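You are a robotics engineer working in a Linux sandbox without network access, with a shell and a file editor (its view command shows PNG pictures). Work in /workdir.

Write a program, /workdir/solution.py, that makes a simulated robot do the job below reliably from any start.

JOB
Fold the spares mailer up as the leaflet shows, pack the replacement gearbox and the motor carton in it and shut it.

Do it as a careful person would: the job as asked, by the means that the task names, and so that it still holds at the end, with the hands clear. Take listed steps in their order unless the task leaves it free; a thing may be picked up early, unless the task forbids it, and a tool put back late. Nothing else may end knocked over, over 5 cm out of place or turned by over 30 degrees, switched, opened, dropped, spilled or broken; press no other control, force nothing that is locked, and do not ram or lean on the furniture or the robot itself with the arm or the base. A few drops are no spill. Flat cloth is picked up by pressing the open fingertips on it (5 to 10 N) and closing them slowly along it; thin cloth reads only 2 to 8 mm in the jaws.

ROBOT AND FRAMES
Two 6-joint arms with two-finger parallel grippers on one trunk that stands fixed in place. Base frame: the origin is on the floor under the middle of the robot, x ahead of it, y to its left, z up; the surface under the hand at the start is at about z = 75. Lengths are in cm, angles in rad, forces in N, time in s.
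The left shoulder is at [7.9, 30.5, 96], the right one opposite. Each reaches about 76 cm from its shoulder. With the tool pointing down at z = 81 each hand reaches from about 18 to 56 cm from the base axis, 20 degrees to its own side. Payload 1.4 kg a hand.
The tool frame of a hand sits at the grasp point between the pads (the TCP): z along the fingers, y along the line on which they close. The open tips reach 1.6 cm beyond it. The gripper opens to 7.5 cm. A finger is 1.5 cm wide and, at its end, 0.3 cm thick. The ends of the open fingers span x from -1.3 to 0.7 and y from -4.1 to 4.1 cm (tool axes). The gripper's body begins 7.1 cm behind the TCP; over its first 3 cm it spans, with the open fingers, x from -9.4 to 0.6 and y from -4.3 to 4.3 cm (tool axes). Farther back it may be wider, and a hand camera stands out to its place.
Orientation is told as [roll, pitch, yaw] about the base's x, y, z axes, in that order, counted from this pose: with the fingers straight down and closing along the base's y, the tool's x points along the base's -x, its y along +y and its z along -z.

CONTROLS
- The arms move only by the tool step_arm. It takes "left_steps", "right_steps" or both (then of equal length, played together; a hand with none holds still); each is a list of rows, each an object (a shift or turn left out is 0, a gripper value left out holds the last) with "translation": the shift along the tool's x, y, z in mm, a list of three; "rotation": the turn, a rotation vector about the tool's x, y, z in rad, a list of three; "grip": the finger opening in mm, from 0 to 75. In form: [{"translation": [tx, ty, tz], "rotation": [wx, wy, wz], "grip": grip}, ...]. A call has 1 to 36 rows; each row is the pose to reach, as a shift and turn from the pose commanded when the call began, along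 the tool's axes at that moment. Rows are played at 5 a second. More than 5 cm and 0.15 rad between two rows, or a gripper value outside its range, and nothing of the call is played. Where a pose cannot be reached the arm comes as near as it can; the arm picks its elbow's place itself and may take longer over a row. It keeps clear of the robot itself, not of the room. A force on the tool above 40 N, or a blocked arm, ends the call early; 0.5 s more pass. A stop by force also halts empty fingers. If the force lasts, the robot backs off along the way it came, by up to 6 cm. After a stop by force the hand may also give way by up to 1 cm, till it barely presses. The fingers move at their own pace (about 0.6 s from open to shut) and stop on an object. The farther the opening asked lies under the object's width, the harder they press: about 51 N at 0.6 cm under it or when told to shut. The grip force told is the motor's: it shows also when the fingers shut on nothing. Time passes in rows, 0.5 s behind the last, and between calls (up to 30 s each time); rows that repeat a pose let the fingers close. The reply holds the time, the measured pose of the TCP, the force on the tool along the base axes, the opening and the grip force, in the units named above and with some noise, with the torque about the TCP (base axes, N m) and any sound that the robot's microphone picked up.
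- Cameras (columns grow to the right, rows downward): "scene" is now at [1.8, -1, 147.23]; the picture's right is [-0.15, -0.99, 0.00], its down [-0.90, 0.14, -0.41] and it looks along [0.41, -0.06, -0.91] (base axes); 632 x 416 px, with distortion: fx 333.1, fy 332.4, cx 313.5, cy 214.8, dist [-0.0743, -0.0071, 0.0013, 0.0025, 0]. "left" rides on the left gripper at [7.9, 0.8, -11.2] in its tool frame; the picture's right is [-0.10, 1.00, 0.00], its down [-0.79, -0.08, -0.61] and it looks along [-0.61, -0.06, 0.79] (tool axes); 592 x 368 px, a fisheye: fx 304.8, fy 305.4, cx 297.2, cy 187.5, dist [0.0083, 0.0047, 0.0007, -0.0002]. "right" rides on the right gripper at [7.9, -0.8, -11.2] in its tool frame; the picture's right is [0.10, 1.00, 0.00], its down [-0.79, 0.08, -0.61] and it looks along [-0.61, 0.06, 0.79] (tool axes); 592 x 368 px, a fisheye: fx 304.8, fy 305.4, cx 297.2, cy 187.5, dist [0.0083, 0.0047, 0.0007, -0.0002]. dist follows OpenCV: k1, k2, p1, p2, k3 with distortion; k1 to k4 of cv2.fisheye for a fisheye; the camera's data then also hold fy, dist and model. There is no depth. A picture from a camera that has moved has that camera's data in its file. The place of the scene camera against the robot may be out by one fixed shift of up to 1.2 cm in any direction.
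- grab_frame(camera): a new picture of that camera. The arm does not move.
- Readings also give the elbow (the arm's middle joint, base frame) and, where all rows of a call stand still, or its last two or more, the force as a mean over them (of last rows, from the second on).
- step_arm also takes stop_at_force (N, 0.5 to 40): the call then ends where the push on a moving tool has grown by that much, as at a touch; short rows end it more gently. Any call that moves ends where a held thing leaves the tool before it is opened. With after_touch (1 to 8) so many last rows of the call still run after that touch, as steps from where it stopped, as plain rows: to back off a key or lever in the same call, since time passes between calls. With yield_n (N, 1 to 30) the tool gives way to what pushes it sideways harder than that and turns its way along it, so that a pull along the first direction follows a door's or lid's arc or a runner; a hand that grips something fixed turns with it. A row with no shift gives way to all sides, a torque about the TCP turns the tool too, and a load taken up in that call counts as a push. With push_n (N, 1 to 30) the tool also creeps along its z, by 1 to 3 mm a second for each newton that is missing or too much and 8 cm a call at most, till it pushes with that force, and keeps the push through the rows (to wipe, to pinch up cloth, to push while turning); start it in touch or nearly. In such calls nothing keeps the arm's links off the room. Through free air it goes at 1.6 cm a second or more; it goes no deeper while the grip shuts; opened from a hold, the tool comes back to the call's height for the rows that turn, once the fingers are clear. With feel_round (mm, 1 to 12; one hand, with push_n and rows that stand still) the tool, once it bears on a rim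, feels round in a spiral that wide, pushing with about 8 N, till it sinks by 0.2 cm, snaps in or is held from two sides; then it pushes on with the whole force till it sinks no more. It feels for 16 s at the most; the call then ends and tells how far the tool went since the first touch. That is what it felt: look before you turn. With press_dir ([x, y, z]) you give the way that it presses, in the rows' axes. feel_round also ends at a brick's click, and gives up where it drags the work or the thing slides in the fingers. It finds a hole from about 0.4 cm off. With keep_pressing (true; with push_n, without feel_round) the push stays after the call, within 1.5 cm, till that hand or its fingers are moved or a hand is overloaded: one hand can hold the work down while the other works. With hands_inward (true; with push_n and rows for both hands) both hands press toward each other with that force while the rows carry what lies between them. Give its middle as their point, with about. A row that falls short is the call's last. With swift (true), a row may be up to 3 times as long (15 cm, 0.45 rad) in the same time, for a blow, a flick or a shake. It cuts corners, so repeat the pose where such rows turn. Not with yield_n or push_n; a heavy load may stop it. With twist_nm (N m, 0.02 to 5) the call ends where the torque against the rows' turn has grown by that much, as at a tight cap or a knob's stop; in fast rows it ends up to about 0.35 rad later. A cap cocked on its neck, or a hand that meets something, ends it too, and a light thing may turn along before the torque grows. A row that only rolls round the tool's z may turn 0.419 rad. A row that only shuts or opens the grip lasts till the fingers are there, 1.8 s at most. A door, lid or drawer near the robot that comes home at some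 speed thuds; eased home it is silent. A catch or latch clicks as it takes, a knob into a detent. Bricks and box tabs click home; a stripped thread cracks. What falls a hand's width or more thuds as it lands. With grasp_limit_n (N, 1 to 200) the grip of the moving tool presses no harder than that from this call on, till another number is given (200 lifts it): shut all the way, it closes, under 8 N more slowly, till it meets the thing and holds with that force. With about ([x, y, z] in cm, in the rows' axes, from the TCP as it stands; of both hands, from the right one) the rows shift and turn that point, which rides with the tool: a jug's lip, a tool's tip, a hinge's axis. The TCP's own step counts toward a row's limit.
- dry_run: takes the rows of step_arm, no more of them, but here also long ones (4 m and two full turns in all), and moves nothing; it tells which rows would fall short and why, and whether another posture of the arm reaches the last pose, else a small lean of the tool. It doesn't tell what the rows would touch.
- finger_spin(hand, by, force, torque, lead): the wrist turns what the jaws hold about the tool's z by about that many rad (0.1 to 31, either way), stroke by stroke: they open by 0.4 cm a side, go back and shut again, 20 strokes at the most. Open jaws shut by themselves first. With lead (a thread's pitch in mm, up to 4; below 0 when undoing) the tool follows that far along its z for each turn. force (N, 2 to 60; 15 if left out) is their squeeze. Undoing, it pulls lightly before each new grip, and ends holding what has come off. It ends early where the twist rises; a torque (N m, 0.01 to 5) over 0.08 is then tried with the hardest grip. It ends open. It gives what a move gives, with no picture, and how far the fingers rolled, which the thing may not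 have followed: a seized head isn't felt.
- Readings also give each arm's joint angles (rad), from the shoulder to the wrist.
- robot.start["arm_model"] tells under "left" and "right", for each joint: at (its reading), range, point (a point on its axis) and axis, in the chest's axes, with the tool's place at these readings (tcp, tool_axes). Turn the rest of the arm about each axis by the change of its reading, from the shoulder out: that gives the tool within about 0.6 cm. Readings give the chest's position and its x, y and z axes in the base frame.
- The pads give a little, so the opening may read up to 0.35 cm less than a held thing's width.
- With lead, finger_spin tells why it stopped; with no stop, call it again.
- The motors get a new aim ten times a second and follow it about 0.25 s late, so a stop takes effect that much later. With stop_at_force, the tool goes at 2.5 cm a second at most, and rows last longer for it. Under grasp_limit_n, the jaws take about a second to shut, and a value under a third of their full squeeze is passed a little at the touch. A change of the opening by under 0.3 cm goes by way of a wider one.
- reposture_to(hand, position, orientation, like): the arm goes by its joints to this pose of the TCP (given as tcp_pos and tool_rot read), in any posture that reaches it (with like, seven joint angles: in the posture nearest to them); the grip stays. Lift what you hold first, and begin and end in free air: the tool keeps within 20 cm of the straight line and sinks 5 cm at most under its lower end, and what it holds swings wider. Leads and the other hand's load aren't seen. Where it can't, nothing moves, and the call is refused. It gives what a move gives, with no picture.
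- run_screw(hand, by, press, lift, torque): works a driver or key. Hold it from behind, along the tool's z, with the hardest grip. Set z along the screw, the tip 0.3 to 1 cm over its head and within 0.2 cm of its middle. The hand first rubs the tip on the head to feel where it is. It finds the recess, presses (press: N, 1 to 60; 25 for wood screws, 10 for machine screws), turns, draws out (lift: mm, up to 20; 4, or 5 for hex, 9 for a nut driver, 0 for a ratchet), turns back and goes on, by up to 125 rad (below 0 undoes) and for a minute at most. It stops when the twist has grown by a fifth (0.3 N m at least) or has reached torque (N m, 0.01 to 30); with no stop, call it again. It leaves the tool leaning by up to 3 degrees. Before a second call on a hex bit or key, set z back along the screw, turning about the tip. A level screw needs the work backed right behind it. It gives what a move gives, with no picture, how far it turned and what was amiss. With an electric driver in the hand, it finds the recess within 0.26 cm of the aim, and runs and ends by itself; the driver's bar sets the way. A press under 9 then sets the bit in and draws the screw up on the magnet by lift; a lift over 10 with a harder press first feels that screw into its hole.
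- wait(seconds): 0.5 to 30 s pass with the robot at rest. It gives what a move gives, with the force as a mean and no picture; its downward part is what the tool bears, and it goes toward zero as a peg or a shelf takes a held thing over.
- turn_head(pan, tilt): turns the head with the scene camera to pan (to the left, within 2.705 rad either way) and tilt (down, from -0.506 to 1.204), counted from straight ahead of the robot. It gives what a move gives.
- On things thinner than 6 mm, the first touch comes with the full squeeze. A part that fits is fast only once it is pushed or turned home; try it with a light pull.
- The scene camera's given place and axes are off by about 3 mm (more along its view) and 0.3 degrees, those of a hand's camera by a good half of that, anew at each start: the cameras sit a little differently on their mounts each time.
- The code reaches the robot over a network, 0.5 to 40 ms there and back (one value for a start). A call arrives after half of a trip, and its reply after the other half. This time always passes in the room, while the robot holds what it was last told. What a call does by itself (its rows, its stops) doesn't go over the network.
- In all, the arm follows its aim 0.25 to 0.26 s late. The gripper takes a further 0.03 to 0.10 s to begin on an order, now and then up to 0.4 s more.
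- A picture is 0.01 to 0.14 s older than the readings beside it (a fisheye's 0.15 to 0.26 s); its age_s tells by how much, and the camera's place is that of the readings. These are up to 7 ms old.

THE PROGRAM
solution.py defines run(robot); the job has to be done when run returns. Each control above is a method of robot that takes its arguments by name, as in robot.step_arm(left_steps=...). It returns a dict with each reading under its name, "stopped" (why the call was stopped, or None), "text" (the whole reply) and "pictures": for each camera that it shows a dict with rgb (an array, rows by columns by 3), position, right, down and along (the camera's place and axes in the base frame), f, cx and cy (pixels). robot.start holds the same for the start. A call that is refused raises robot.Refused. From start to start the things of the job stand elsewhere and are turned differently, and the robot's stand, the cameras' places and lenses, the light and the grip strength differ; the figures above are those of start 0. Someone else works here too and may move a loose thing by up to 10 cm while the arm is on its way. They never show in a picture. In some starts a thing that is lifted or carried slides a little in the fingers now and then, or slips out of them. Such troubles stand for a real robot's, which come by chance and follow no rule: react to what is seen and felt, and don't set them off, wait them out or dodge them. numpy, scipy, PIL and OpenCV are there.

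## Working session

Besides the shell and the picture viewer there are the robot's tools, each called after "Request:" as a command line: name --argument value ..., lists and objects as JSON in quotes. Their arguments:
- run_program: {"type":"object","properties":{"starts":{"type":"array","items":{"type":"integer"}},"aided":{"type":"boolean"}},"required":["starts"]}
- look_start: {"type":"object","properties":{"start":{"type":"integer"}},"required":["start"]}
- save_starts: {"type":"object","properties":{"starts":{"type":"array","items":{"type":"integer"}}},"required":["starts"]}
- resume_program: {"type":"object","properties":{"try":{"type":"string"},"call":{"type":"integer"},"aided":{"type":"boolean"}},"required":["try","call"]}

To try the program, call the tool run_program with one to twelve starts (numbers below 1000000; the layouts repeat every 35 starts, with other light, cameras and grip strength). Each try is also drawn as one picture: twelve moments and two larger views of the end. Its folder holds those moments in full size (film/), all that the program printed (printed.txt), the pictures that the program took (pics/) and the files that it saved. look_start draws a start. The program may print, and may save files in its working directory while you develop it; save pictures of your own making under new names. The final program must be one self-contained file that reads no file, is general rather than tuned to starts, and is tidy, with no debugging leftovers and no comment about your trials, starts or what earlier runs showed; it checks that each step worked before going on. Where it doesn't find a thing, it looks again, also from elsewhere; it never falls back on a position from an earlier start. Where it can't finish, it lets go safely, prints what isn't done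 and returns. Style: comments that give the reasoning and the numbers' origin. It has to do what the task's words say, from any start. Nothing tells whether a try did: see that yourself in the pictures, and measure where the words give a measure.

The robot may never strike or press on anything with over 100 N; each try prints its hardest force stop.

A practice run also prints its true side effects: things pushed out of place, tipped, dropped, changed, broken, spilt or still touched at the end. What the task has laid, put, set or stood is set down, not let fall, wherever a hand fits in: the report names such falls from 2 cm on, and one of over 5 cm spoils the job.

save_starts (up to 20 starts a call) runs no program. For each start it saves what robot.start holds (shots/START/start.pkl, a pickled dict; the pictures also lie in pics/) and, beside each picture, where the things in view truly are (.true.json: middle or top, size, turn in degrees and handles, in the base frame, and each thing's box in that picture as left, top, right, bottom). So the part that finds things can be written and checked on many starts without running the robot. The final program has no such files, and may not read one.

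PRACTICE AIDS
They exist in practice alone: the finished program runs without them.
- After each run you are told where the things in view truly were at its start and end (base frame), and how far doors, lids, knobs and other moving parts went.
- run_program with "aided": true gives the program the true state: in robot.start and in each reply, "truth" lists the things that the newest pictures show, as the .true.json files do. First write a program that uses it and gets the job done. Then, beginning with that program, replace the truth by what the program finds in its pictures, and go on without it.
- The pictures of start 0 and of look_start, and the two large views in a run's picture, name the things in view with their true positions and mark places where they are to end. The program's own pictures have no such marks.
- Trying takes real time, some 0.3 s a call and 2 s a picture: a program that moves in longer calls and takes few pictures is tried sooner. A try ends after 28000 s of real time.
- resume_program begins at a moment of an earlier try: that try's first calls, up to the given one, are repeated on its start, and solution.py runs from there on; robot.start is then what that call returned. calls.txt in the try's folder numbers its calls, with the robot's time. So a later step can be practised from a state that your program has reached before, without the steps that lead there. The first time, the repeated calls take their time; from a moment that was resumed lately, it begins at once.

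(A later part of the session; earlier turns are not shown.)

```bash
cd /workdir && cat dev/rep.py
```

```text
"""Local MuJoCo replica with the robot's API (dev only)."""
import numpy as np, mujoco, cv2, copy
from scipy.spatial import ConvexHull
from scipy.spatial.transform import Rotation as Rot
import sys; sys.path.insert(0,'/workdir/dev')
from lib0 import fk, ik, rpy_of, LO, HI, Rz, R0
TH=0.25
def mir(P,sx,sy=1): return [(sx*x,sy*y) for x,y in P]
def rect(x0,x1,y0,y1): return [(x0,y0),(x1,y0),(x1,y1),(x0,y1)]
EAR=[(8.49,4.95),(12.2,5.05),(12.65,5.4),(12.65,8.7),(10.3,10.25),(8.49,10.3)]
WING=[(7.7,10.85),(8.7,10.9),(10.2,11.7),(11.5,12.9),(12.65,14.6),(12.65,17.1),(7.7,18.9)]
TUCK=[(7.25,19.5),(7.25,22.65),(7.08,23.5),(6.6,24.2),(5.9,24.68),(5.05,24.85)]
# name,parent,pivot,axis,crease length,polys
PAN=[('front wall','base',(0,-4.65),(-1,0),17,[rect(-8.49,8.49,-9.4,-4.65),rect(1.1,8.49,-10.5,-9.4),rect(-8.49,-1.1,-10.5,-9.4)]),
 ('back wall','base',(0,4.65),(1,0),17,[rect(-8.49,8.49,4.65,10.53)]),
 ('lid','back wall',(0,10.53),(1,0),15.4,[rect(-7.7,7.7,10.53,19.5)]),
 ('tuck flap','lid',(0,19.5),(1,0),14.5,[TUCK+mir(TUCK,-1)])]
for s,n in ((1,'right'),(-1,'left')):
    a=(0,-s)
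    PAN+=[(n+' front ear','front wall',(8.49*s,-7),a,5.35,[mir(EAR,s,-1)]),(n+' back ear','back wall',(8.49*s,7),a,5.35,[mir(EAR,s)]),
      (n+' lid wing','lid',(7.7*s,15),a,8,[mir(WING,s)]),(n+' outer wall','base',(8.83*s,0),a,9.3,[mir(rect(8.83,14.72,-4.75,4.75),s)]),
      (n+' wall top',n+' outer wall',(14.72*s,0),a,8.8,[mir(rect(14.72,15.41,-4.4,4.4),s)]),
      (n+' inner wall',n+' wall top',(15.41*s,0),a,8.8,[mir([(15.41,-4.35),(21.05,-4.1),(21.05,4.1),(15.41,4.35)],s)])]
def box(x0,x1,y0,y1,z0,z1): return [(x,y,z) for x in (x0,x1) for y in (y0,y1) for z in (z0,z1)]
def cyl(a,b,r):
    a=np.array(a,float);b=np.array(b,float);d=(b-a)/np.linalg.norm(b-a);u=np.cross(d,[.3,.5,.81]);u/=np.linalg.norm(u);v=np.cross(d,u)
    return [c+r*(u*np.cos(t)+v*np.sin(t)) for c in (a,b) for t in np.arange(10)*np.pi/5]
class Refused(Exception): pass
class Rep:
    Refused=Refused
    def __init__(s,pose=(38,0,-90),mu=(1.0,0.45,0.6),My=1.35,edge=20,items=((45,30,0),(45,-30,0)),seed=0,err=0,var=0,lim={},soft=(0.004,0.95,0.99)):
        s.geo=[]; meshes=[]; s.rng=np.random.default_rng(seed)
        def G(V,kind,col,mass=None):
            n=f'g{len(s.geo)}'; V=np.array(V,float); s.geo.append([n,V,col])
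            meshes.append(f'<mesh name="{n}" vertex="{" ".join(f"{v:.5f}" for v in V.ravel()/100)}"/>')
            at={'card':f'contype="1" conaffinity="15" friction="{mu[2]}"','left':f'contype="2" conaffinity="13" priority="2" condim="4" friction="{mu[0]} 0.002"','right':f'contype="4" conaffinity="11" priority="2" condim="4" friction="{mu[0]} 0.002"'}[kind]
            return f'<geom name="{n}" type="mesh" mesh="{n}" {at} '+(f'mass="{mass}"' if mass else 'density="180"')+'/>'
        f=lambda v:' '.join(f'{x/100:.5f}' for x in v)
        def slab(P,o,col): return G([(x-o[0],y-o[1],z) for x,y in P for z in (-TH/2,TH/2)],'card',col)
        def kids(par,o):
            t=''
            for n,p,c,a,L,polys in PAN:
                if p!=par: continue
                col=(90,150,230) if 'ear' in n else (130,200,160) if 'wing' in n or 'tuck' in n else (110,165,205)
                t+=f'<body name="{n}" pos="{f([c[0]-o[0],c[1]-o[1],0])}"><joint name="{n}" axis="{a[0]} {a[1]} 0" range="-1.5 {np.radians(lim.get(n,150 if 'inner' in n or 'top' in n else 140))}" armature="1e-5" damping="{L*3e-4}" frictionloss="{0.05*L/100}" solimpfriction="0.99 0.999 0.001" solreffriction="0.004 1"/>'+''.join(slab(P,c,col) for P in polys)+kids(n,c)+'</body>'
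            return t
        W=f'<body name="base" pos="{f([pose[0],pose[1],75+TH/2])}" euler="0 0 {np.radians(pose[2])}"><joint type="free" armature="1e-5"/>'+slab(rect(-8.83,8.83,-4.65,4.65),(0,0),(95,145,185))+kids('base',(0,0))+'</body>'
        for n,p,z,m,c in (('replacement gearbox',items[0],(11.4,2.6,2.1),.08,(30,30,30)),('motor carton',items[1],(5.2,2.8,2.0),.03,(250,220,200))):
            W+=f'<body name="{n}" pos="{f([p[0],p[1],75+z[2]/2])}" euler="0 0 {np.radians(p[2])}"><freejoint/>'+G(box(*[k*v/2 for v in z for k in (-1,1)]),'card',c,m)+'</body>'
        act='';eq=''
        for h,sg in (('left',1),('right',-1)):
            D=(120,70,70) if sg>0 else (70,70,120); Wh=(220,220,220)
            J=lambda i,ax,ref=0:f'<joint name="{h}{i}" axis="{ax}" ref="{ref}" armature="{[.03,.03,.03,.01,.01,.01][i]}" damping="{[7,7,7,1.2,1.2,1.0][i]}" frictionloss="{[.4,.5,.4,.09,.1,.05][i]}" solimpfriction="0.99 0.999 0.001"/>'
            fg=''
            for k in (1,-1):
                sec=[(1.3,-.4,.75,0,.2),(-1.6,-3.1,.8,.05,.55),(-5.2,-7.5,.8,.3,2.1),(-7,-7.5,.8,.37,2.3)]
                S=[[(x,k*y,z) for x in (a,b) for y in (c,d)] for z,a,b,c,d in sec]
                fg+=f'<body gravcomp="1"><joint name="{h}f{k}" type="slide" axis="0 {k} 0" range="0 0.0375" armature="0.5" damping="60"/>'+''.join(G(S[i]+S[i+1],h,D,.02) for i in range(3))+'</body>'
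            W+=(f'<body pos="{f([6,30*sg,96])}" gravcomp="1">{J(0,f"0 0 {-sg}")}'+G(cyl((0,0,-6),(0,0,2),4),h,Wh,1)+
              f'<body pos="0.02 0 0" gravcomp="1">{J(1,"0 1 0")}'+G(cyl((0,0,0),(0,0,26.4),3.5),h,Wh,1.4)+
              f'<body pos="0 0 0.264" gravcomp="1">{J(2,"0 1 0",np.pi/2)}'+G(cyl((0,0,6),(24.5,0,6),3.2),h,Wh,1)+
              f'<body pos="0.245 0 0.06" gravcomp="1">{J(3,"0 1 0",np.pi/2)}'+G(cyl((0,-3.5,0),(0,3.5,0),3),h,D,.3)+G(cyl((2,0,-7.4),(8,0,-7.4),3),h,D,.2)+
              f'<body pos="0 0 -0.074" gravcomp="1">{J(4,f"{sg} 0 0",np.pi/2)}{J(5,f"0 0 {sg}")}'+G(cyl((0,0,3),(0,0,-7),3),h,D,.4)+
              f'<body name="{h}tool" pos="-0.044 0 -0.1663" quat="0 0 1 0" gravcomp="1">'+G(box(-9.4,.6,-4.6,4.6,-10.1,-7.1),h,D,.5)+G(cyl((0,.8*sg,-9.5),(7.9,.8*sg,-12.5),.8),h,D,.01)+G(box(6.8,9.8,.8*sg-1.4,.8*sg+1.4,-13.5,-10.5),h,(40,40,40),.03)+fg+'</body>'*6)
            act+=''.join(f'<position joint="{h}{i}" kp="{k}"/>' for i,k in enumerate([80,80,80,10,10,10]))+f'<position name="{h}g" joint="{h}f1" kp="34000" forcerange="-102 102"/>'
            eq+=f'<joint joint1="{h}f1" joint2="{h}f-1" solref="0.004 1" solimp="0.99 0.999 0.001"/>'
        s.m=mujoco.MjModel.from_xml_string(f'''<mujoco><compiler angle="radian"/><option timestep="0.001" integrator="implicitfast" cone="elliptic" impratio="10" noslip_iterations="4"><flag multiccd="enable"/></option>
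<default><geom solref="{soft[0]} 1" solimp="{soft[1]} {soft[2]} 0.001"/><joint solreflimit="0.004 1" solimplimit="0.98 0.995 0.001"/></default><asset>{"".join(meshes)}</asset>
<worldbody><geom name="table" type="box" size="0.4 1 0.05" pos="{edge/100+.4} 0 0.7" contype="8" conaffinity="7" priority="1" friction="{mu[1]}"/>{W}</worldbody><equality>{eq}</equality><actuator>{act}</actuator></mujoco>''')
        m=s.m; s.d=d=mujoco.MjData(m); s.edge=edge
        for g in s.geo:
            H=ConvexHull(g[1]); F={}
            for t,e in zip(H.simplices,H.equations): F.setdefault(tuple(np.round(e,3)),set()).update(t)
            g+=[m.geom(g[0]).bodyid[0],[(np.array(e[:3]),list(v)) for e,v in F.items()]]
        s.jid=np.array([m.joint(p[0]).id for p in PAN]); s.qa=m.jnt_qposadr[s.jid]; s.My=np.array([(My if p[0] in ('front wall','back wall') else 1.05 if p[3][0] else 0.95 if 'top' in p[0] else 0.8)*p[4]/100 for p in PAN])*(1+var*s.rng.uniform(-1,1,len(PAN))); s.mx=np.full(len(PAN),np.radians(14.))
        s.aq={h:m.joint(h+'0').qposadr[0] for h in ('left','right')}; s.ac={'left':0,'right':7}
        s.off={h:s.rng.normal(0,err,3) for h in s.aq}
        s.cmd={}; s.g={}; s.lock={'left':False,'right':False}; s.film=[]; s.every=0; s.views=[(-60,30),(0,89)]; s.hits={}; s.sound=''
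        for h,sg in (('left',1),('right',-1)):
            s.cmd[h]=(np.array([30,32.*sg,96]),R0.copy()); q=ik(h,*s.cmd[h])[0]; d.qpos[s.aq[h]:s.aq[h]+8]=[*q,.0375,.0375]; d.ctrl[s.ac[h]:s.ac[h]+7]=[*q,.0375]; s.g[h]=75
        s.run(0.2); s.start=s.reply()
    def preset(s,**mx):
        from lib0 import SH
        for i,p in enumerate(PAN):
            v=mx.get(SH[p[0]])
            if v is None: continue
            v=np.atleast_1d(v); s.m.qpos_spring[s.qa[i]]=np.radians(v[0]); s.d.qpos[s.qa[i]]=np.radians(v[-1])
        mujoco.mj_forward(s.m,s.d); s.run(0.3); s.start=s.reply()
    def creep(s,dt):
        q=s.d.qpos[s.qa]; r=s.m.qpos_spring[s.qa]; y=.244
        r=np.maximum(r,np.minimum(q-y,.55*(q-y))); r=np.minimum(r,np.maximum(q+y,.58*(q+y))); r=r+np.maximum(.66*(q-y)-r,0)*(q>y)*(1-np.exp(-dt/6.6))
        s.m.qpos_spring[s.qa]=r; s.m.jnt_stiffness[s.jid]=s.My/(y+.72*abs(r))
    def run(s,T,qt=None):
        m,d=s.m,s.d; n=max(1,int(round(T/0.02))); c0=d.ctrl.copy()
        for k in range(n):
            for h,a in s.ac.items():
                if qt and h in qt: d.ctrl[a:a+6]=c0[a:a+6]+(qt[h]-c0[a:a+6])*(k+1)/n
                d.ctrl[a+6]+=np.clip((s.g[h]/2000 if s.g[h]>0 else -.003)-d.ctrl[a+6],-.00125,.00125)
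            s.creep(0.02)
            for h in s.lock:
                j=[m.joint(h+n) for n in (' outer wall',' wall top',' inner wall')]; a=np.cumsum([d.qpos[x.qposadr[0]] for x in j])
                if not s.lock[h] and np.array([5.89,.69,5.8])@np.cos(a)>-.95 and abs(a[0]-1.57)<.2 and a[2]>4: s.lock[h]=True; s.sound='sound: a click'
                if s.lock[h]:
                    for x in j[1:]: m.jnt_range[x.id]=[1.55,1.6]
            mujoco.mj_step(m,d,20)
            if d.ncon:
                ct=m.geom_contype[d.contact.geom]; 
                if (ct.sum(1)==6).any(): s.hits.setdefault('hands',[]).append(round(d.time,1))
            if s.every and int(d.time/s.every+1e-6)>int((d.time-.02)/s.every+1e-6): s.snap()
    def reply(s,stopped=None):
        d=s.d; r=dict(t=round(d.time,1),stopped=stopped,text=s.sound,pictures={}); s.sound=''
        for h,a in s.aq.items():
            q=d.qpos[a:a+6].copy(); p,R,P,A=fk(h,q,True); J=np.vstack([np.cross(A,(p-P)/100).T,A.T]); w=-np.linalg.lstsq(J.T,d.actuator_force[s.ac[h]:s.ac[h]+6],rcond=1e-2)[0]
            r.update({h+'_tcp_pos':np.round(p-s.off[h],2).tolist(),h+'_tool_rot':rpy_of(R).tolist(),h+'_force':np.round(w[:3],1).tolist(),h+'_width':round(max(0,(d.qpos[a+6]+d.qpos[a+7])*100),2),h+'_joint angles':np.insert(q,2,0).tolist()})
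        T=[]
        for n,b in (('spares mailer','base'),('replacement gearbox',)*2,('motor carton',)*2):
            B=d.body(b); R=B.xmat.reshape(3,3); T.append(dict(name=n,centre=np.round(B.xpos*100,2).tolist(),yaw=round(np.degrees(np.arctan2(R[1,0],R[0,0])),1),tilt=round(np.degrees(np.arccos(min(1,R[2,2]))))))
        for p,a in zip(PAN,s.qa): T.append(dict(name='spares mailer '+p[0],now=round(np.degrees(d.qpos[a]),1)))
        r['truth']=T; return r
    def step_arm(s,left_steps=None,right_steps=None,swift=False,grasp_limit_n=None,**kw):
        rows={h:v for h,v in (('left',left_steps),('right',right_steps)) if v}; c0=dict(s.cmd); k=3 if swift else 1
        for h in rows:
            if grasp_limit_n: s.m.actuator(h+'g').forcerange=np.array([-2,2])*min(51,grasp_limit_n)
        for i in range(len(next(iter(rows.values())))):
            qt={}
            for h,v in rows.items():
                p,R=c0[h]; w=v[i]; n=(p+R@np.array(w.get('translation',[0,0,0]))/10,R@Rot.from_rotvec(w.get('rotation',[0,0,0])).as_matrix())
                if np.linalg.norm(n[0]-s.cmd[h][0])>5*k or Rot.from_matrix(n[1].T@s.cmd[h][1]).magnitude()>.15*k: raise Refused('row too long')
                s.cmd[h]=n; s.g[h]=w.get('grip',s.g[h]); q,mg=ik(h,n[0]+s.off[h],n[1]); qt[h]=np.clip(q,LO,HI)
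                cm=n[0]+n[1]@[7.9,0,-11.2]
                if cm[0]<19 and cm[2]<88: s.hits.setdefault('plate '+h,[]).append(round(s.d.time,1))
                if mg<0: s.hits.setdefault('reach '+h,[]).append(round(s.d.time,1))
            s.run(0.2,qt)
        s.run(0.4); return s.reply()
    def wait(s,seconds): s.creep(seconds); s.run(min(seconds,.5)); return s.reply()
    def grab_frame(s,camera): return dict(pictures={},truth=s.reply()['truth'])
    def turn_head(s,pan,tilt): return s.reply()
    def draw(s,az,el,W=380,H=300,sc=8,c=(0,2,7)):
        B=s.d.body('base'); R=B.xmat.reshape(3,3); M=Rz(np.arctan2(R[1,0],R[0,0])); c=B.xpos*100+M@c
        a,e=np.radians([az,el]); back=M@[np.sin(a)*np.cos(e),-np.cos(a)*np.cos(e),np.sin(e)]; rt=M@[np.cos(a),np.sin(a),0]; V=np.array([rt,-np.cross(back,rt),-back])
        im=np.full((H,W,3),245,np.uint8); Z=np.full((H,W),1e9,np.float32); light=np.array([-.3,-.5,-.8])
        for n,P,col,b,F in s.geo:
            if col==(220,220,220): continue
            R=V@s.d.xmat[b].reshape(3,3); Q=(P@R.T+V@(s.d.xpos[b]*100-c))*sc+[W/2,H/2,0]
            for nn,ix in F:
                nn=R@nn
                if nn[2]>-.02: continue
                q=Q[ix]; x0,y0=np.maximum(np.floor(q[:,:2].min(0)).astype(int),0); x1,y1=np.minimum(np.ceil(q[:,:2].max(0)).astype(int)+1,[W,H])
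                if x1<=x0 or y1<=y0: continue
                hull=cv2.convexHull(np.round((q[:,:2]-[x0,y0])*16).astype(np.int32)); mk=np.zeros((y1-y0,x1-x0),np.uint8); cv2.fillConvexPoly(mk,hull,1,8,4); cv2.polylines(mk,[hull],True,2,1,8,4)
                z=np.clip(q[0,2]-((np.arange(x0,x1)[None]-q[0,0])*nn[0]+(np.arange(y0,y1)[:,None]-q[0,1])*nn[1])/nn[2],q[:,2].min(),q[:,2].max())
                zz=Z[y0:y1,x0:x1]; k=(mk>0)&(z<zz); zz[k]=z[k]; cc=np.array(col)*(.6+.4*max(0,nn@light)); im[y0:y1,x0:x1][k]=cc; im[y0:y1,x0:x1][k&(mk==2)]=cc*.5
        return im
    def snap(s,txt=''):
        im=np.vstack([s.draw(*v) for v in s.views]); cv2.putText(im,f'{s.d.time:.1f} {txt}',(3,14),0,.5,(0,0,200),1); im[:,-1]=0; im[-1]=0; s.film.append(im)
    def save(s,path='/workdir/tmp/m.png',cols=4,n=8):
        F=s.film
        if not F: return
        if len(F)>n: F=[F[int(round(i))] for i in np.linspace(0,len(F)-1,n)]
        cols=min(cols,len(F)); F=F+[0*F[0]]*(-len(F)%cols); cv2.imwrite(path,np.vstack([np.hstack(F[i:i+cols]) for i in range(0,len(F),cols)]))
if __name__=='__main__':
    import time
    r=Rep(); r.snap(); r.preset(F=140,B=140,lfe=140,rfe=140,lbe=140,rbe=140,ro=60,rt=110,ri=70); t=time.time(); r.run(5); print(time.time()-t); r.snap(); r.save()
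    from lib0 import tline; print(tline(r.reply()))
```

```bash
cd /workdir && for f in dev/h.py tmp/t.py tmp/t2.py dev/te.py dev/real.py dev/mk2.sh dev/last.sh dev/st.py dev/e11.py dev/e15.py dev/cal24.py; do echo "=== $f"; cat $f; done
```

```text
=== dev/h.py
"""harness: runs src on the replica with truth"""
import sys; sys.path.insert(0,'/workdir/dev')
from rep import Rep
from lib0 import tru, tline
exec(open('/workdir/src/p1.py').read()); exec(open('/workdir/src/p3.py').read())
np.set_printoptions(precision=1,suppress=True,linewidth=200)
exec(open('/workdir/dev/te.py').read())
QUIET=False; ONLY=HANDS
LEVEL=1
def note(n,level=1):
    if QUIET or level>LEVEL: return
    r=J.arms.reply; o=''
    for h in ONLY:
        s=J.side(h); A=np.array([s.u,s.v,UP]); o+=f" {h[0].upper()}{A@(J.arms.pose(h).tip-s.origin)}F{A@J.arms.exerted(h)}w{J.arms.width(h):.2f}"
    print(f"{r['t']} {n}:{o} |",tline(r),r['text'],{k:(v[0],v[-1]) for k,v in R.hits.items()} or ''); R.hits.clear(); R.snap(n)
def setup(pre={},**k):
    global R,J
    R=Rep(**k); R.preset(**pre); a=Arms(R,lambda h,q:np.zeros(6)); J=Job(a,TruthEyes(a)); return R,J
=== tmp/t.py
exec(open('/workdir/dev/h.py').read())
R,J=setup(pose=(37.6,1.5,-173),items=((45,45,0),(45,-45,0))); R.views=[(90,10)]
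J.front_wall(); J.eyes.look(); J.back_wall(); J.eyes.look(); J.face_robot(); J.eyes.look()
R.film=R.film[-8:]; R.save(n=8)
for s in ('right','left'):
    ONLY=[s]; J.ears(s); J.eyes.look(); J.side_wall(s); J.eyes.look()
=== tmp/t2.py
exec(open('/workdir/dev/h.py').read())
R,J=setup(pose=(42,0,-90),items=((45,45,0),(45,-45,0)),pre=dict(F=138,B=138,LID=36)); R.views=[(0,10)]; ONLY=['right']
J.ears('right'); J.eyes.look(); LEVEL=2; R.film=[]; J.side_wall('right')
R.film=R.film[-16:]; R.save(n=16)
=== dev/te.py
class TruthEyes:
    def __init__(s,arms): s.arms=arms; s.look()
    def look(s,*a,**k):
        T=tru(s.arms.reply); m=T['spares mailer']; s.place=np.array([*m['centre'][:2],np.radians(m['yaw'])]); s.angle={k[14:]:v['now'] for k,v in T.items() if k.startswith('spares mailer ') and 'now' in v}; s.T=T
=== dev/real.py

import pickle, time
np.set_printoptions(precision=1,suppress=True,linewidth=200)
SH={'front wall':'F','back wall':'B','lid':'LID','tuck flap':'T','left front ear':'lfe','right front ear':'rfe','left back ear':'lbe','right back ear':'rbe','left outer wall':'lo','right outer wall':'ro','left wall top':'lt','right wall top':'rt','left inner wall':'li','right inner wall':'ri','left lid wing':'lw','right lid wing':'rw'}
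_T={}
def tru(r):
    t=r['truth']; t=t['things'] if isinstance(t,dict) else t
    _T.update({x['name']:x for x in t}); return _T
def tline(r):
    T=tru(r); m=T['spares mailer']
    return f"M{m['centre']} {m['yaw']} tilt{m['tilt']} "+' '.join(f"{v}={T['spares mailer '+k]['now']:.0f}" for k,v in SH.items() if 'spares mailer '+k in T and abs(T['spares mailer '+k]['now'])>=1.5)
_out=open('log.txt','w')
def say(*a): print(*a,file=_out,flush=True)
def extra(r): return [l for l in r['text'].split('\n') if not l.startswith(('t:','left_','right_','left j','right j','chest','head','stops so'))]
ONLY=HANDS
def note(n,level=1):
    r=J.arms.reply; o=''
    for h in ONLY:
        s=J.side(h); A=np.array([s.u,s.v,UP]); o+=f" {h[0].upper()}{A@(J.arms.pose(h).tip-s.origin)}F{A@J.arms.exerted(h)}w{J.arms.width(h):.2f}"
    say(f"{'#' if level>1 else ''}{r['t']} {n}:{o} |",tline(r))
class Spy:
    def __init__(s,r): s.r=r; s.start=r.start; s.Refused=r.Refused; tru(r.start)
    def __getattr__(s,n):
        def f(**k):
            r=getattr(s.r,n)(**k)
            if 'truth' in r: tru(r)
            if n=='step_arm' and extra(r): say('   !',r['t'],extra(r))
            return r
        return f
def skew(v): return np.array([[0,-v[2],v[1]],[v[2],0,-v[0]],[-v[1],v[0],0]])
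def old_basis(h,q):
    t,R,P,A=forward(h,q); p=t-R@TIP; tip=p+R@[0,0,1.6]; Jm=np.vstack([np.cross(A,tip-P).T,A.T])/57.3; Z=np.zeros((3,3))
    pts=[(1.47,(P[1]+P[2])/2,2),(0.98,(P[2]+P[3])/2,3),(0.47,(P[3]+P[4])/2,4),(0.4,P[4],5),(0.7,p+R@[-4.4,0,-9],6)]
    g=np.array([sum(m*.0981*((c-P[j])[0]*A[j][1]-(c-P[j])[1]*A[j][0]) for m,c,k in pts if j<k) for j in range(6)])-[0,7,5,.5,0,0]
    return np.hstack([Jm*1.5,np.vstack([R,Z])*.15,np.vstack([Z,R])/57.3*.3,np.vstack([np.eye(3),Z])*1.0,np.vstack([-skew(tip-P[0]),np.eye(3)])[:,:2]/57.3*1.0,(Jm*g)[:,1:5]*[.1,.1,.5,.5]])
def setup(robot):
    global J
    a=Arms(Spy(robot),lambda h,q:old_basis(h,q)@CAL[h]); J=Job(a,TruthEyes(a)); return J
def see(*c):
    for x in c: J.arms.robot.grab_frame(camera=x)
def sync(*hands):
    A=J.arms
    for h in hands or HANDS:
        p=A.reading(h); A.reply=A.robot.reposture_to(hand=h,position=A.reply[h+'_tcp_pos'],orientation=A.reply[h+'_tool_rot']); A.sent[h]=p; A.aim[h]=A.pose(h)
def need(**k):
    inv={v:n for n,v in SH.items()}
    for n,v in k.items():
        if _T['spares mailer '+inv[n]]['now']<v: raise Failed('need '+n)
def soft_sync():
    A=J.arms
    for h in HANDS: A.sent[h]=A.reading(h); A.aim[h]=A.pose(h)
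_S={}
_play0=Arms._play
def _play1(s,*a):
    try: _play0(s,*a)
    finally:
        _S[round(s.reply['t'],1)]={k:{h:(p.tip.tolist(),p.axes.tolist(),float(p.grip),p.force.tolist()) for h,p in getattr(s,k).items()} for k in ('sent','aim')}
        pickle.dump(_S,open('state.pkl','wb'))
Arms._play=_play1
def restore():
    for k,v in STATE.items(): setattr(J.arms,k,{h:Pose(p[0],np.array(p[1]),p[2],p[3]) for h,p in v.items()})
=== dev/mk2.sh
#!/bin/bash
cd /workdir; cat src/p1.py src/p3.py dev/te.py dev/cal24.py dev/real.py "$@" > solution.py; python3 -m py_compile solution.py; date
=== dev/last.sh
#!/bin/bash
cd /workdir; date; D=$(ls -d runs/*|tail -1); echo $D; grep -v "^#" $D/log.txt;  dev/mont.py tmp/m.png ${1:-3} ${2:-0.8} $(ls $D/pics/*.png | grep -v /000_|tail -${3:-9})
=== dev/st.py
#!/usr/bin/env python3
"""st.py RUN TIME -> tmp/state.py and the call number"""
import sys,pickle,glob
d=glob.glob(f'/workdir/runs/{sys.argv[1]}*')[0]; t=float(sys.argv[2]); S=pickle.load(open(d+'/state.pkl','rb'))
open('/workdir/tmp/state.py','w').write('STATE='+repr(S[t])+'\n')
print(d,min((l.split() for l in open(d+'/calls.txt') if 'step_arm' in l),key=lambda l:abs(float(l[1])-t)))
=== dev/e11.py
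def run(robot):
    J=setup(robot); look=lambda:(see('scene'),J.eyes.look()); sync()
    try:
        J.front_wall(); look(); need(F=60); J.back_wall(); look(); need(B=60); J.face_robot(); look()
        J.ears('right'); look(); see('right'); need(rfe=50,rbe=50); J.side_wall('right'); look(); see('right','left')
    except Failed as e: say(e); see('scene')
=== dev/e15.py
def run(robot):
    global ONLY
    J=setup(robot); A=J.arms; w=J.side('left'); ONLY=['left']; A.aim['left'].grip=0; p=A.aim['left']; see('scene')
    def wait(s):
        A.reply=A.robot.wait(seconds=s); note(f'wait {s}')
    def cycle():
        J.move({'left':[p.shifted(4*w.u+4*UP),p.shifted(11*w.u+4*UP)]},10); note('free'); wait(3)
        J.move({'left':[p.shifted(4*w.u+4*UP),p.shifted(2*UP),p]},10); note('back')
    try:
        cycle(); cycle(); wait(30); cycle(); wait(30); wait(30); cycle()
    except Failed as e: say(e); see('scene')
=== dev/cal24.py
CAL={'left': [-0.188, -0.063, 0.02, 0.911, -0.117, 1.42, -0.161, 0.511, 0.296, -0.303, -0.365, -0.363, 0.449, -0.024, -0.327, 0.249, -0.297, 0.092, 0.25, 0.487, -0.157], 'right': [-0.472, 0.205, 0.552, 2.373, -0.749, 0.1, -1.506, -0.214, 1.953, -0.7, -0.261, 0.053, 1.854, 0.343, 0.062, -0.44, -0.392, -0.127, 0.484, 0.587, -0.478]}
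```

View /workdir/start0/pics/000_scene.png

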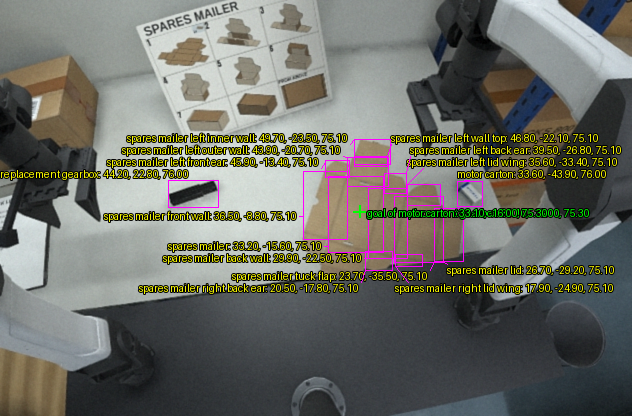

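```bash
cd /workdir && time python3 tmp/t.py 2>&1 | cut -c1-260
```

```text
6.9 butt: L[0.2 0.1 0.4]F[ -3.7  -0.3 -16.1]w0.00 R[25.1 -0.1  0. ]F[-7.6  0.  -4. ]w0.00 | M[37.59, 1.49, 75.13] -172.9 tilt0   
10.7 lift: L[0.  0.1 0.4]F[ -3.5  -0.3 -15.7]w0.00 R[19.  -0.  12.2]F[-3.6 -0.  -0.9]w0.00 | M[37.6, 1.35, 75.12] -172.9 tilt0 B=3 LID=50 T=8  
12.7 let go: L[0.  0.1 0.4]F[ -0.3  -0.3 -15.7]w0.00 R[26.5  0.   3.2]F[-0.6 -0.2 -1.2]w0.00 | M[37.6, 1.34, 75.12] -172.9 tilt0 LID=20 T=0  
16.5 tilt: L[13.   2.5  2.9]F[ 0.2 -0.1  0.9]w0.00 R[12.3  2.3  0.4]F[-1.2 -0.2 -5.1]w0.00 | M[37.69, 0.94, 78.07] -173.1 tilt16 B=-1 LID=16  
17.9 under: L[9.3 2.7 0.6]F[-2.4 -0.6 -2.4]w0.00 R[12.2  2.3  0.4]F[-1.1 -0.2 -5. ]w0.00 | M[37.68, 1.0, 77.92] -173.1 tilt15 B=-1 LID=16  
20.9 pin: L[9.6 2.7 0.2]F[-1.5 -0.1 -0.4]w0.00 R[2.1 2.4 0.5]F[ -1.6  -0.3 -16.4]w0.00 | M[37.68, 1.43, 75.29] -173.1 tilt2 F=10 B=2 LID=20  
30.2 140: L[1.6 3.  2.8]F[ -7.8  -1.2 -13.7]w0.00 R[2.1 2.4 0.4]F[ -1.3  -0.3 -16.2]w0.00 | M[37.36, 1.33, 75.12] -172.5 tilt0 F=140 LID=19 lfe=-1 rfe=-1  
35.6 under: L[10.7  2.6  9. ]F[1.6 0.  1.2]w0.00 R[22.1  0.2  1. ]F[-0.3 -0.7  0.2]w0.00 | M[37.34, 1.38, 75.13] -172.4 tilt0 F=85 LID=19 lfe=-1 rfe=-1  
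38.6 pin: L[-1.7  0.3  2.3]F[  0.7  -1.9 -18.3]w0.00 R[22.   0.1  1. ]F[-0.2 -0.6  0.3]w0.00 | M[37.43, 1.41, 75.12] -172.3 tilt0 F=112 LID=20 lfe=-1 rfe=-1  
45.0 118: L[-1.6 -0.   2.2]F[  0.9  -1.5 -17.6]w0.00 R[-2.2 -0.2 16.1]F[-4.  -0.3 -4.2]w0.00 | M[37.67, 1.76, 76.35] -171.5 tilt15 F=128 B=51 LID=71 T=7 lfe=-1 rfe=-1 ro=0  
48.2 back: L[-1.7 -0.1  2.1]F[  1.8  -1.2 -16.5]w0.00 R[11.1  0.1  4.1]F[-1.8 -1.1 -0.6]w0.00 | M[37.76, 1.85, 75.12] -171.2 tilt0 F=116 B=23 LID=35 lfe=-1 rfe=-1  
51.2 stop: L[5.4 0.4 0.8]F[-3.5 -1.  -2.7]w0.00 R[11.1 -0.1  4.1]F[-1.4 -0.6 -0.4]w0.00 | M[37.77, 1.86, 75.13] -171.3 tilt0 F=86 B=23 LID=35 lfe=-1 rfe=-1  
56.8 140: L[5.8 0.2 0.3]F[-3.6 -0.5 -1.9]w0.00 R[-2.2  0.   5.2]F[ -6.6  -1.4 -15.8]w0.00 | M[37.79, 2.19, 75.12] -171.4 tilt0 F=85 B=140 LID=8 T=-9 lfe=-1 rfe=-1 lbe=-1 rbe=-1  
57.4 hold: L[5.8 0.2 0.2]F[-3.5 -0.5 -1.7]w0.00 R[-2.3  0.   5.2]F[ -1.7   0.  -12.9]w0.00 | M[37.77, 2.27, 75.13] -171.4 tilt0 F=84 B=140 LID=8 T=-9 lfe=-0 rfe=-1 lbe=-1 rbe=-1  
60.2 lid: L[ 1.   0.1 10.3]F[-9.2 -0.3 -3.2]w0.00 R[-0.8  0.2  4.1]F[ -4.2   0.1 -12.8]w0.00 | M[37.48, 3.11, 75.12] -171.4 tilt0 F=84 B=136 LID=-52 T=1 lfe=-0 rfe=-0 lbe=-1 rbe=-1  
63.1 lid: L[23.7 -0.1 12.1]F[0.8 0.3 0.2]w0.00 R[-1.1  0.4  3.7]F[ -2.2   0.7 -10.1]w0.00 | M[37.38, 3.26, 75.13] -171.2 tilt0 F=84 B=140 LID=-21 lfe=-0 rfe=-0 lbe=-1 rbe=-1  
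66.4 off: L[23.7 -0.1 12.1]F[0.7 0.3 0.1]w0.00 R[23.9  3.6  8.1]F[0.9 0.8 0.2]w0.00 | M[37.38, 6.57, 75.13] -174.9 tilt0 F=84 B=83 LID=-23 lfe=-0 rfe=-0 lbe=-1 rbe=-1  
71.4 pinch: L[18.5  1.5 12.1]F[0.7 0.3 0.1]w0.00 R[-5.4  2.5  4. ]F[-0.5  0.  -0.7]w0.14 | M[37.35, 6.88, 75.13] -175.2 tilt0 F=84 B=82 LID=-23 lfe=-0 rfe=-0 lbe=-1 rbe=-1  
74.6 turned: L[18.5  1.5 12.1]F[0.7 0.3 0.1]w0.00 R[8.6 1.2 4. ]F[0.1 0.7 0.3]w0.14 | M[42.01, 0.36, 75.14] -90.3 tilt0 F=84 B=81 LID=-24 lfe=-0 rfe=-0 lbe=-1 rbe=-1  
82.2 pin: R[16.9 -7.2  1.8]F[-0.1 -0.1  0.8]w0.00 | M[42.04, 0.36, 75.12] -90.2 tilt0 F=84 B=83 LID=-23 lfe=-0 rfe=-0 lbe=-1 rbe=-1  
88.5 ear: R[ 6.4 -3.9  2.8]F[-2.6 -2.4 -3.2]w0.00 | M[42.26, 0.47, 75.12] -89.3 tilt0 F=83 B=70 LID=-23 lfe=-0 rfe=-0 lbe=-1 rbe=140  
90.3 out: R[14.7 -0.9  1.9]F[1.7 0.7 1.7]w0.00 | M[42.33, 0.48, 75.12] -89.0 tilt0 F=83 B=84 LID=-23 lfe=-0 rfe=-0 lbe=-1 rbe=86  
96.0 ear: R[7.1 2.7 1.6]F[-5.1  2.3 -2.7]w0.00 | M[42.01, 0.78, 75.12] -89.9 tilt0 F=90 B=84 LID=-23 lfe=-0 rfe=131 lbe=-1 rbe=86  
98.6 out: R[15.   1.1  1.7]F[0.9 1.2 2.7]w0.00 | M[41.94, 0.71, 75.12] -90.3 tilt0 F=82 B=84 LID=-23 lfe=-0 rfe=76 lbe=-1 rbe=86  
103.0 butt: R[21.3  1.   0. ]F[-7.6  0.  -4. ]w0.00 | M[41.98, 0.56, 75.12] -90.5 tilt0 F=82 B=84 LID=-23 lfe=-0 rfe=76 lbe=-1 rbe=86 ri=0  
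105.6 lift: R[18.3  1.2  5.1]F[-5.1 -0.5 -4.1]w0.00 | M[41.95, 0.44, 75.12] -90.9 tilt0 F=82 B=84 LID=-23 lfe=-0 rfe=76 lbe=-1 rbe=86 rt=8 ri=57  
107.2 let go: R[22.7  1.1  2.9]F[-0.5 -0.3  0.3]w0.00 | M[41.93, 0.4, 75.12] -91.1 tilt0 F=82 B=84 LID=-23 lfe=-0 rfe=76 lbe=-1 rbe=86 ri=26  
109.6 under: R[19.5  0.5  0.4]F[-0.6 -0.4 -0.4]w0.00 | M[41.94, 0.36, 75.12] -91.1 tilt0 F=82 B=84 LID=-23 lfe=-0 rfe=76 lbe=-1 rbe=86 ri=26  
112.0 up: R[ 8.3  0.7 10.1]F[-0.6 -0.7 -1.7]w0.00 | M[41.81, 0.29, 75.11] -92.2 tilt0 F=81 B=84 LID=-23 lfe=-0 rfe=85 lbe=-1 rbe=86 ro=77 rt=8 ri=44  
118.2 close: R[8.9 0.5 2.6]F[-0.8  0.8  1.5]w0.98 | M[41.6, 0.19, 75.12] -93.8 tilt0 F=82 B=84 LID=-23 lfe=-1 rfe=90 lbe=-1 rbe=90 ro=91 rt=89 ri=92 sound: a click 
119.8 down: R[9.  0.6 2.4]F[-0.9 -0.2 -6.8]w0.99 | M[41.51, 0.14, 75.12] -94.3 tilt0 F=82 B=84 LID=-22 lfe=-1 rfe=90 lbe=-1 rbe=90 ro=91 rt=89 ri=92  
121.4 down: R[9.1 0.9 1.5]F[-0.2  0.9 -8.3]w1.00 | M[41.41, 0.08, 75.12] -94.9 tilt0 F=82 B=84 LID=-23 lfe=-1 rfe=89 lbe=-1 rbe=89 ro=90 rt=90 ri=92  
123.0 down: R[9.2 1.4 0.5]F[ 0.8  2.1 -9.1]w0.99 | M[41.3, 0.04, 75.12] -95.2 tilt0 F=82 B=84 LID=-23 lfe=-1 rfe=89 lbe=-1 rbe=89 ro=90 rt=90 ri=92  
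124.4 slack: R[9.1 1.4 1.4]F[0.2 0.5 5.3]w0.99 | M[41.28, 0.04, 75.6] -95.3 tilt3 F=82 B=84 LID=-22 lfe=-1 rfe=88 lbe=-1 rbe=88 lo=3 ro=89 rt=89 ri=92  
125.6 open: R[8.7 0.7 2.4]F[-0.1  0.   0.9]w3.50 | M[41.26, 0.07, 75.12] -95.3 tilt0 F=82 B=84 LID=-23 lfe=-1 rfe=88 lbe=-1 rbe=88 ro=88 rt=89 ri=89  
127.6 off: R[14.1  4.1 11.9]F[-0.4 -0.   0.5]w0.00 | M[41.27, 0.07, 75.13] -95.4 tilt0 F=82 B=84 LID=-23 lfe=-1 rfe=88 lbe=-1 rbe=88 ro=88 rt=89 ri=89  
131.6 pin: L[17.  -7.2  1.8]F[-0.4 -0.3  0.4]w0.00 | M[41.36, 0.01, 75.11] -95.5 tilt0 F=82 B=84 LID=-24 lfe=-1 rfe=88 lbe=-1 rbe=88 ro=89 rt=92 ri=89  
137.1 ear: L[ 6.5 -2.9  2.2]F[-1.5 -1.5 -1.1]w0.00 | M[41.11, -1.38, 75.12] -92.8 tilt0 F=81 B=83 LID=-22 lfe=-0 rfe=88 lbe=123 rbe=88 ro=88 rt=89 ri=89  
138.9 out: L[14.7 -0.8  1.9]F[1.3 0.2 1.2]w0.00 | M[41.11, -1.46, 75.12] -93.1 tilt0 F=81 B=83 LID=-23 lfe=-0 rfe=88 lbe=76 rbe=88 ro=88 rt=89 ri=89  
145.0 ear: L[6.4 2.8 1.5]F[-0.5  0.5 -0.5]w0.00 | M[40.97, -1.6, 75.11] -93.2 tilt0 F=81 B=83 LID=-23 lfe=0 rfe=88 lbe=76 rbe=88 ro=88 rt=89 ri=89  
147.4 out: L[15.   1.1  1.7]F[0.7 0.9 2.3]w0.00 | M[40.94, -1.63, 75.11] -93.2 tilt0 F=81 B=83 LID=-23 lfe=0 rfe=88 lbe=76 rbe=88 ro=88 rt=89 ri=89  
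151.8 butt: L[21.2  1.   0. ]F[-7.5  0.1 -3.9]w0.00 | M[40.89, -1.67, 75.12] -93.2 tilt0 F=81 B=83 LID=-23 lfe=0 rfe=88 lbe=76 rbe=88 ro=88 rt=89 ri=89  
154.4 lift: L[18.3  1.2  5. ]F[-5.4 -0.4 -4.1]w0.00 | M[40.8, -1.64, 75.12] -92.9 tilt0 F=81 B=84 LID=-23 lfe=0 rfe=88 lbe=76 rbe=88 ro=88 lt=7 rt=89 li=55 ri=89 lw=0  
156.0 let go: L[22.7  1.1  2.9]F[-0.5 -0.3  0.3]w0.00 | M[40.76, -1.66, 75.12] -92.8 tilt0 F=81 B=84 LID=-23 lfe=0 rfe=88 lbe=76 rbe=88 ro=88 rt=89 li=24 ri=89 lw=0  
158.4 under: L[19.6  0.6  0.3]F[-0.4 -0.5 -0.1]w0.00 | M[40.75, -1.68, 75.12] -92.8 tilt0 F=81 B=84 LID=-23 lfe=0 rfe=88 lbe=76 rbe=88 ro=88 rt=89 li=24 ri=89 lw=0  
160.8 up: L[ 8.1  0.4 10.1]F[ 0.1 -0.1 -1. ]w0.00 | M[40.71, -1.68, 75.12] -92.5 tilt0 F=81 B=84 LID=-23 lfe=1 rfe=88 lbe=76 rbe=88 ro=88 lt=4 rt=89 li=26 ri=89 lw=0  
167.0 close: L[8.1 0.5 2.6]F[0.2 0.1 0.6]w0.95 | M[40.7, -1.71, 75.12] -92.5 tilt0 F=81 B=84 LID=-23 lfe=1 rfe=88 lbe=76 rbe=88 ro=88 lt=4 rt=89 li=26 ri=89 lw=0  
168.6 down: L[9.  1.9 0.7]F[-0.   0.1 -1. ]w0.95 | M[40.7, -1.72, 75.12] -92.5 tilt0 F=81 B=84 LID=-23 lfe=1 rfe=88 lbe=76 rbe=88 ro=88 lt=4 rt=89 li=26 ri=89 lw=0  
170.2 down: L[9.2 2.2 0.5]F[ 0.3  0.5 -5.9]w0.95 | M[40.67, -1.7, 75.12] -92.5 tilt0 F=81 B=84 LID=-23 lfe=1 rfe=88 lbe=76 rbe=88 ro=88 lt=4 rt=89 li=26 ri=89 lw=1  
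171.8 down: L[9.2 2.2 0.5]F[  0.5   0.7 -11.9]w0.95 | M[40.67, -1.65, 75.12] -92.5 tilt0 F=81 B=84 LID=-23 lfe=1 rfe=88 lbe=76 rbe=88 ro=88 lt=4 rt=89 li=26 ri=89 lw=1  
173.2 slack: L[8.4 0.9 2.2]F[ 0.3 -0.3  0.8]w0.95 | M[40.67, -1.66, 75.12] -92.5 tilt0 F=81 B=84 LID=-23 lfe=1 rfe=88 lbe=76 rbe=88 ro=88 lt=4 rt=89 li=26 ri=89 lw=1  
174.4 open: L[8.4 0.9 2.2]F[ 0.3 -0.3  0.8]w3.50 | M[40.67, -1.67, 75.12] -92.6 tilt0 F=81 B=84 LID=-23 lfe=1 rfe=88 lbe=76 rbe=88 ro=88 lt=4 rt=89 li=26 ri=89 lw=1  
176.4 off: L[14.   4.1 11.9]F[-0.4 -0.1  0.5]w0.00 | M[40.63, -2.28, 75.14] -91.9 tilt0 F=81 B=84 LID=-23 lfe=1 rfe=88 lbe=76 rbe=88 ro=88 lt=4 rt=89 li=26 ri=89 lw=1  
real	0m35.243s
user	0m35.141s
sys	0m0.071s
```

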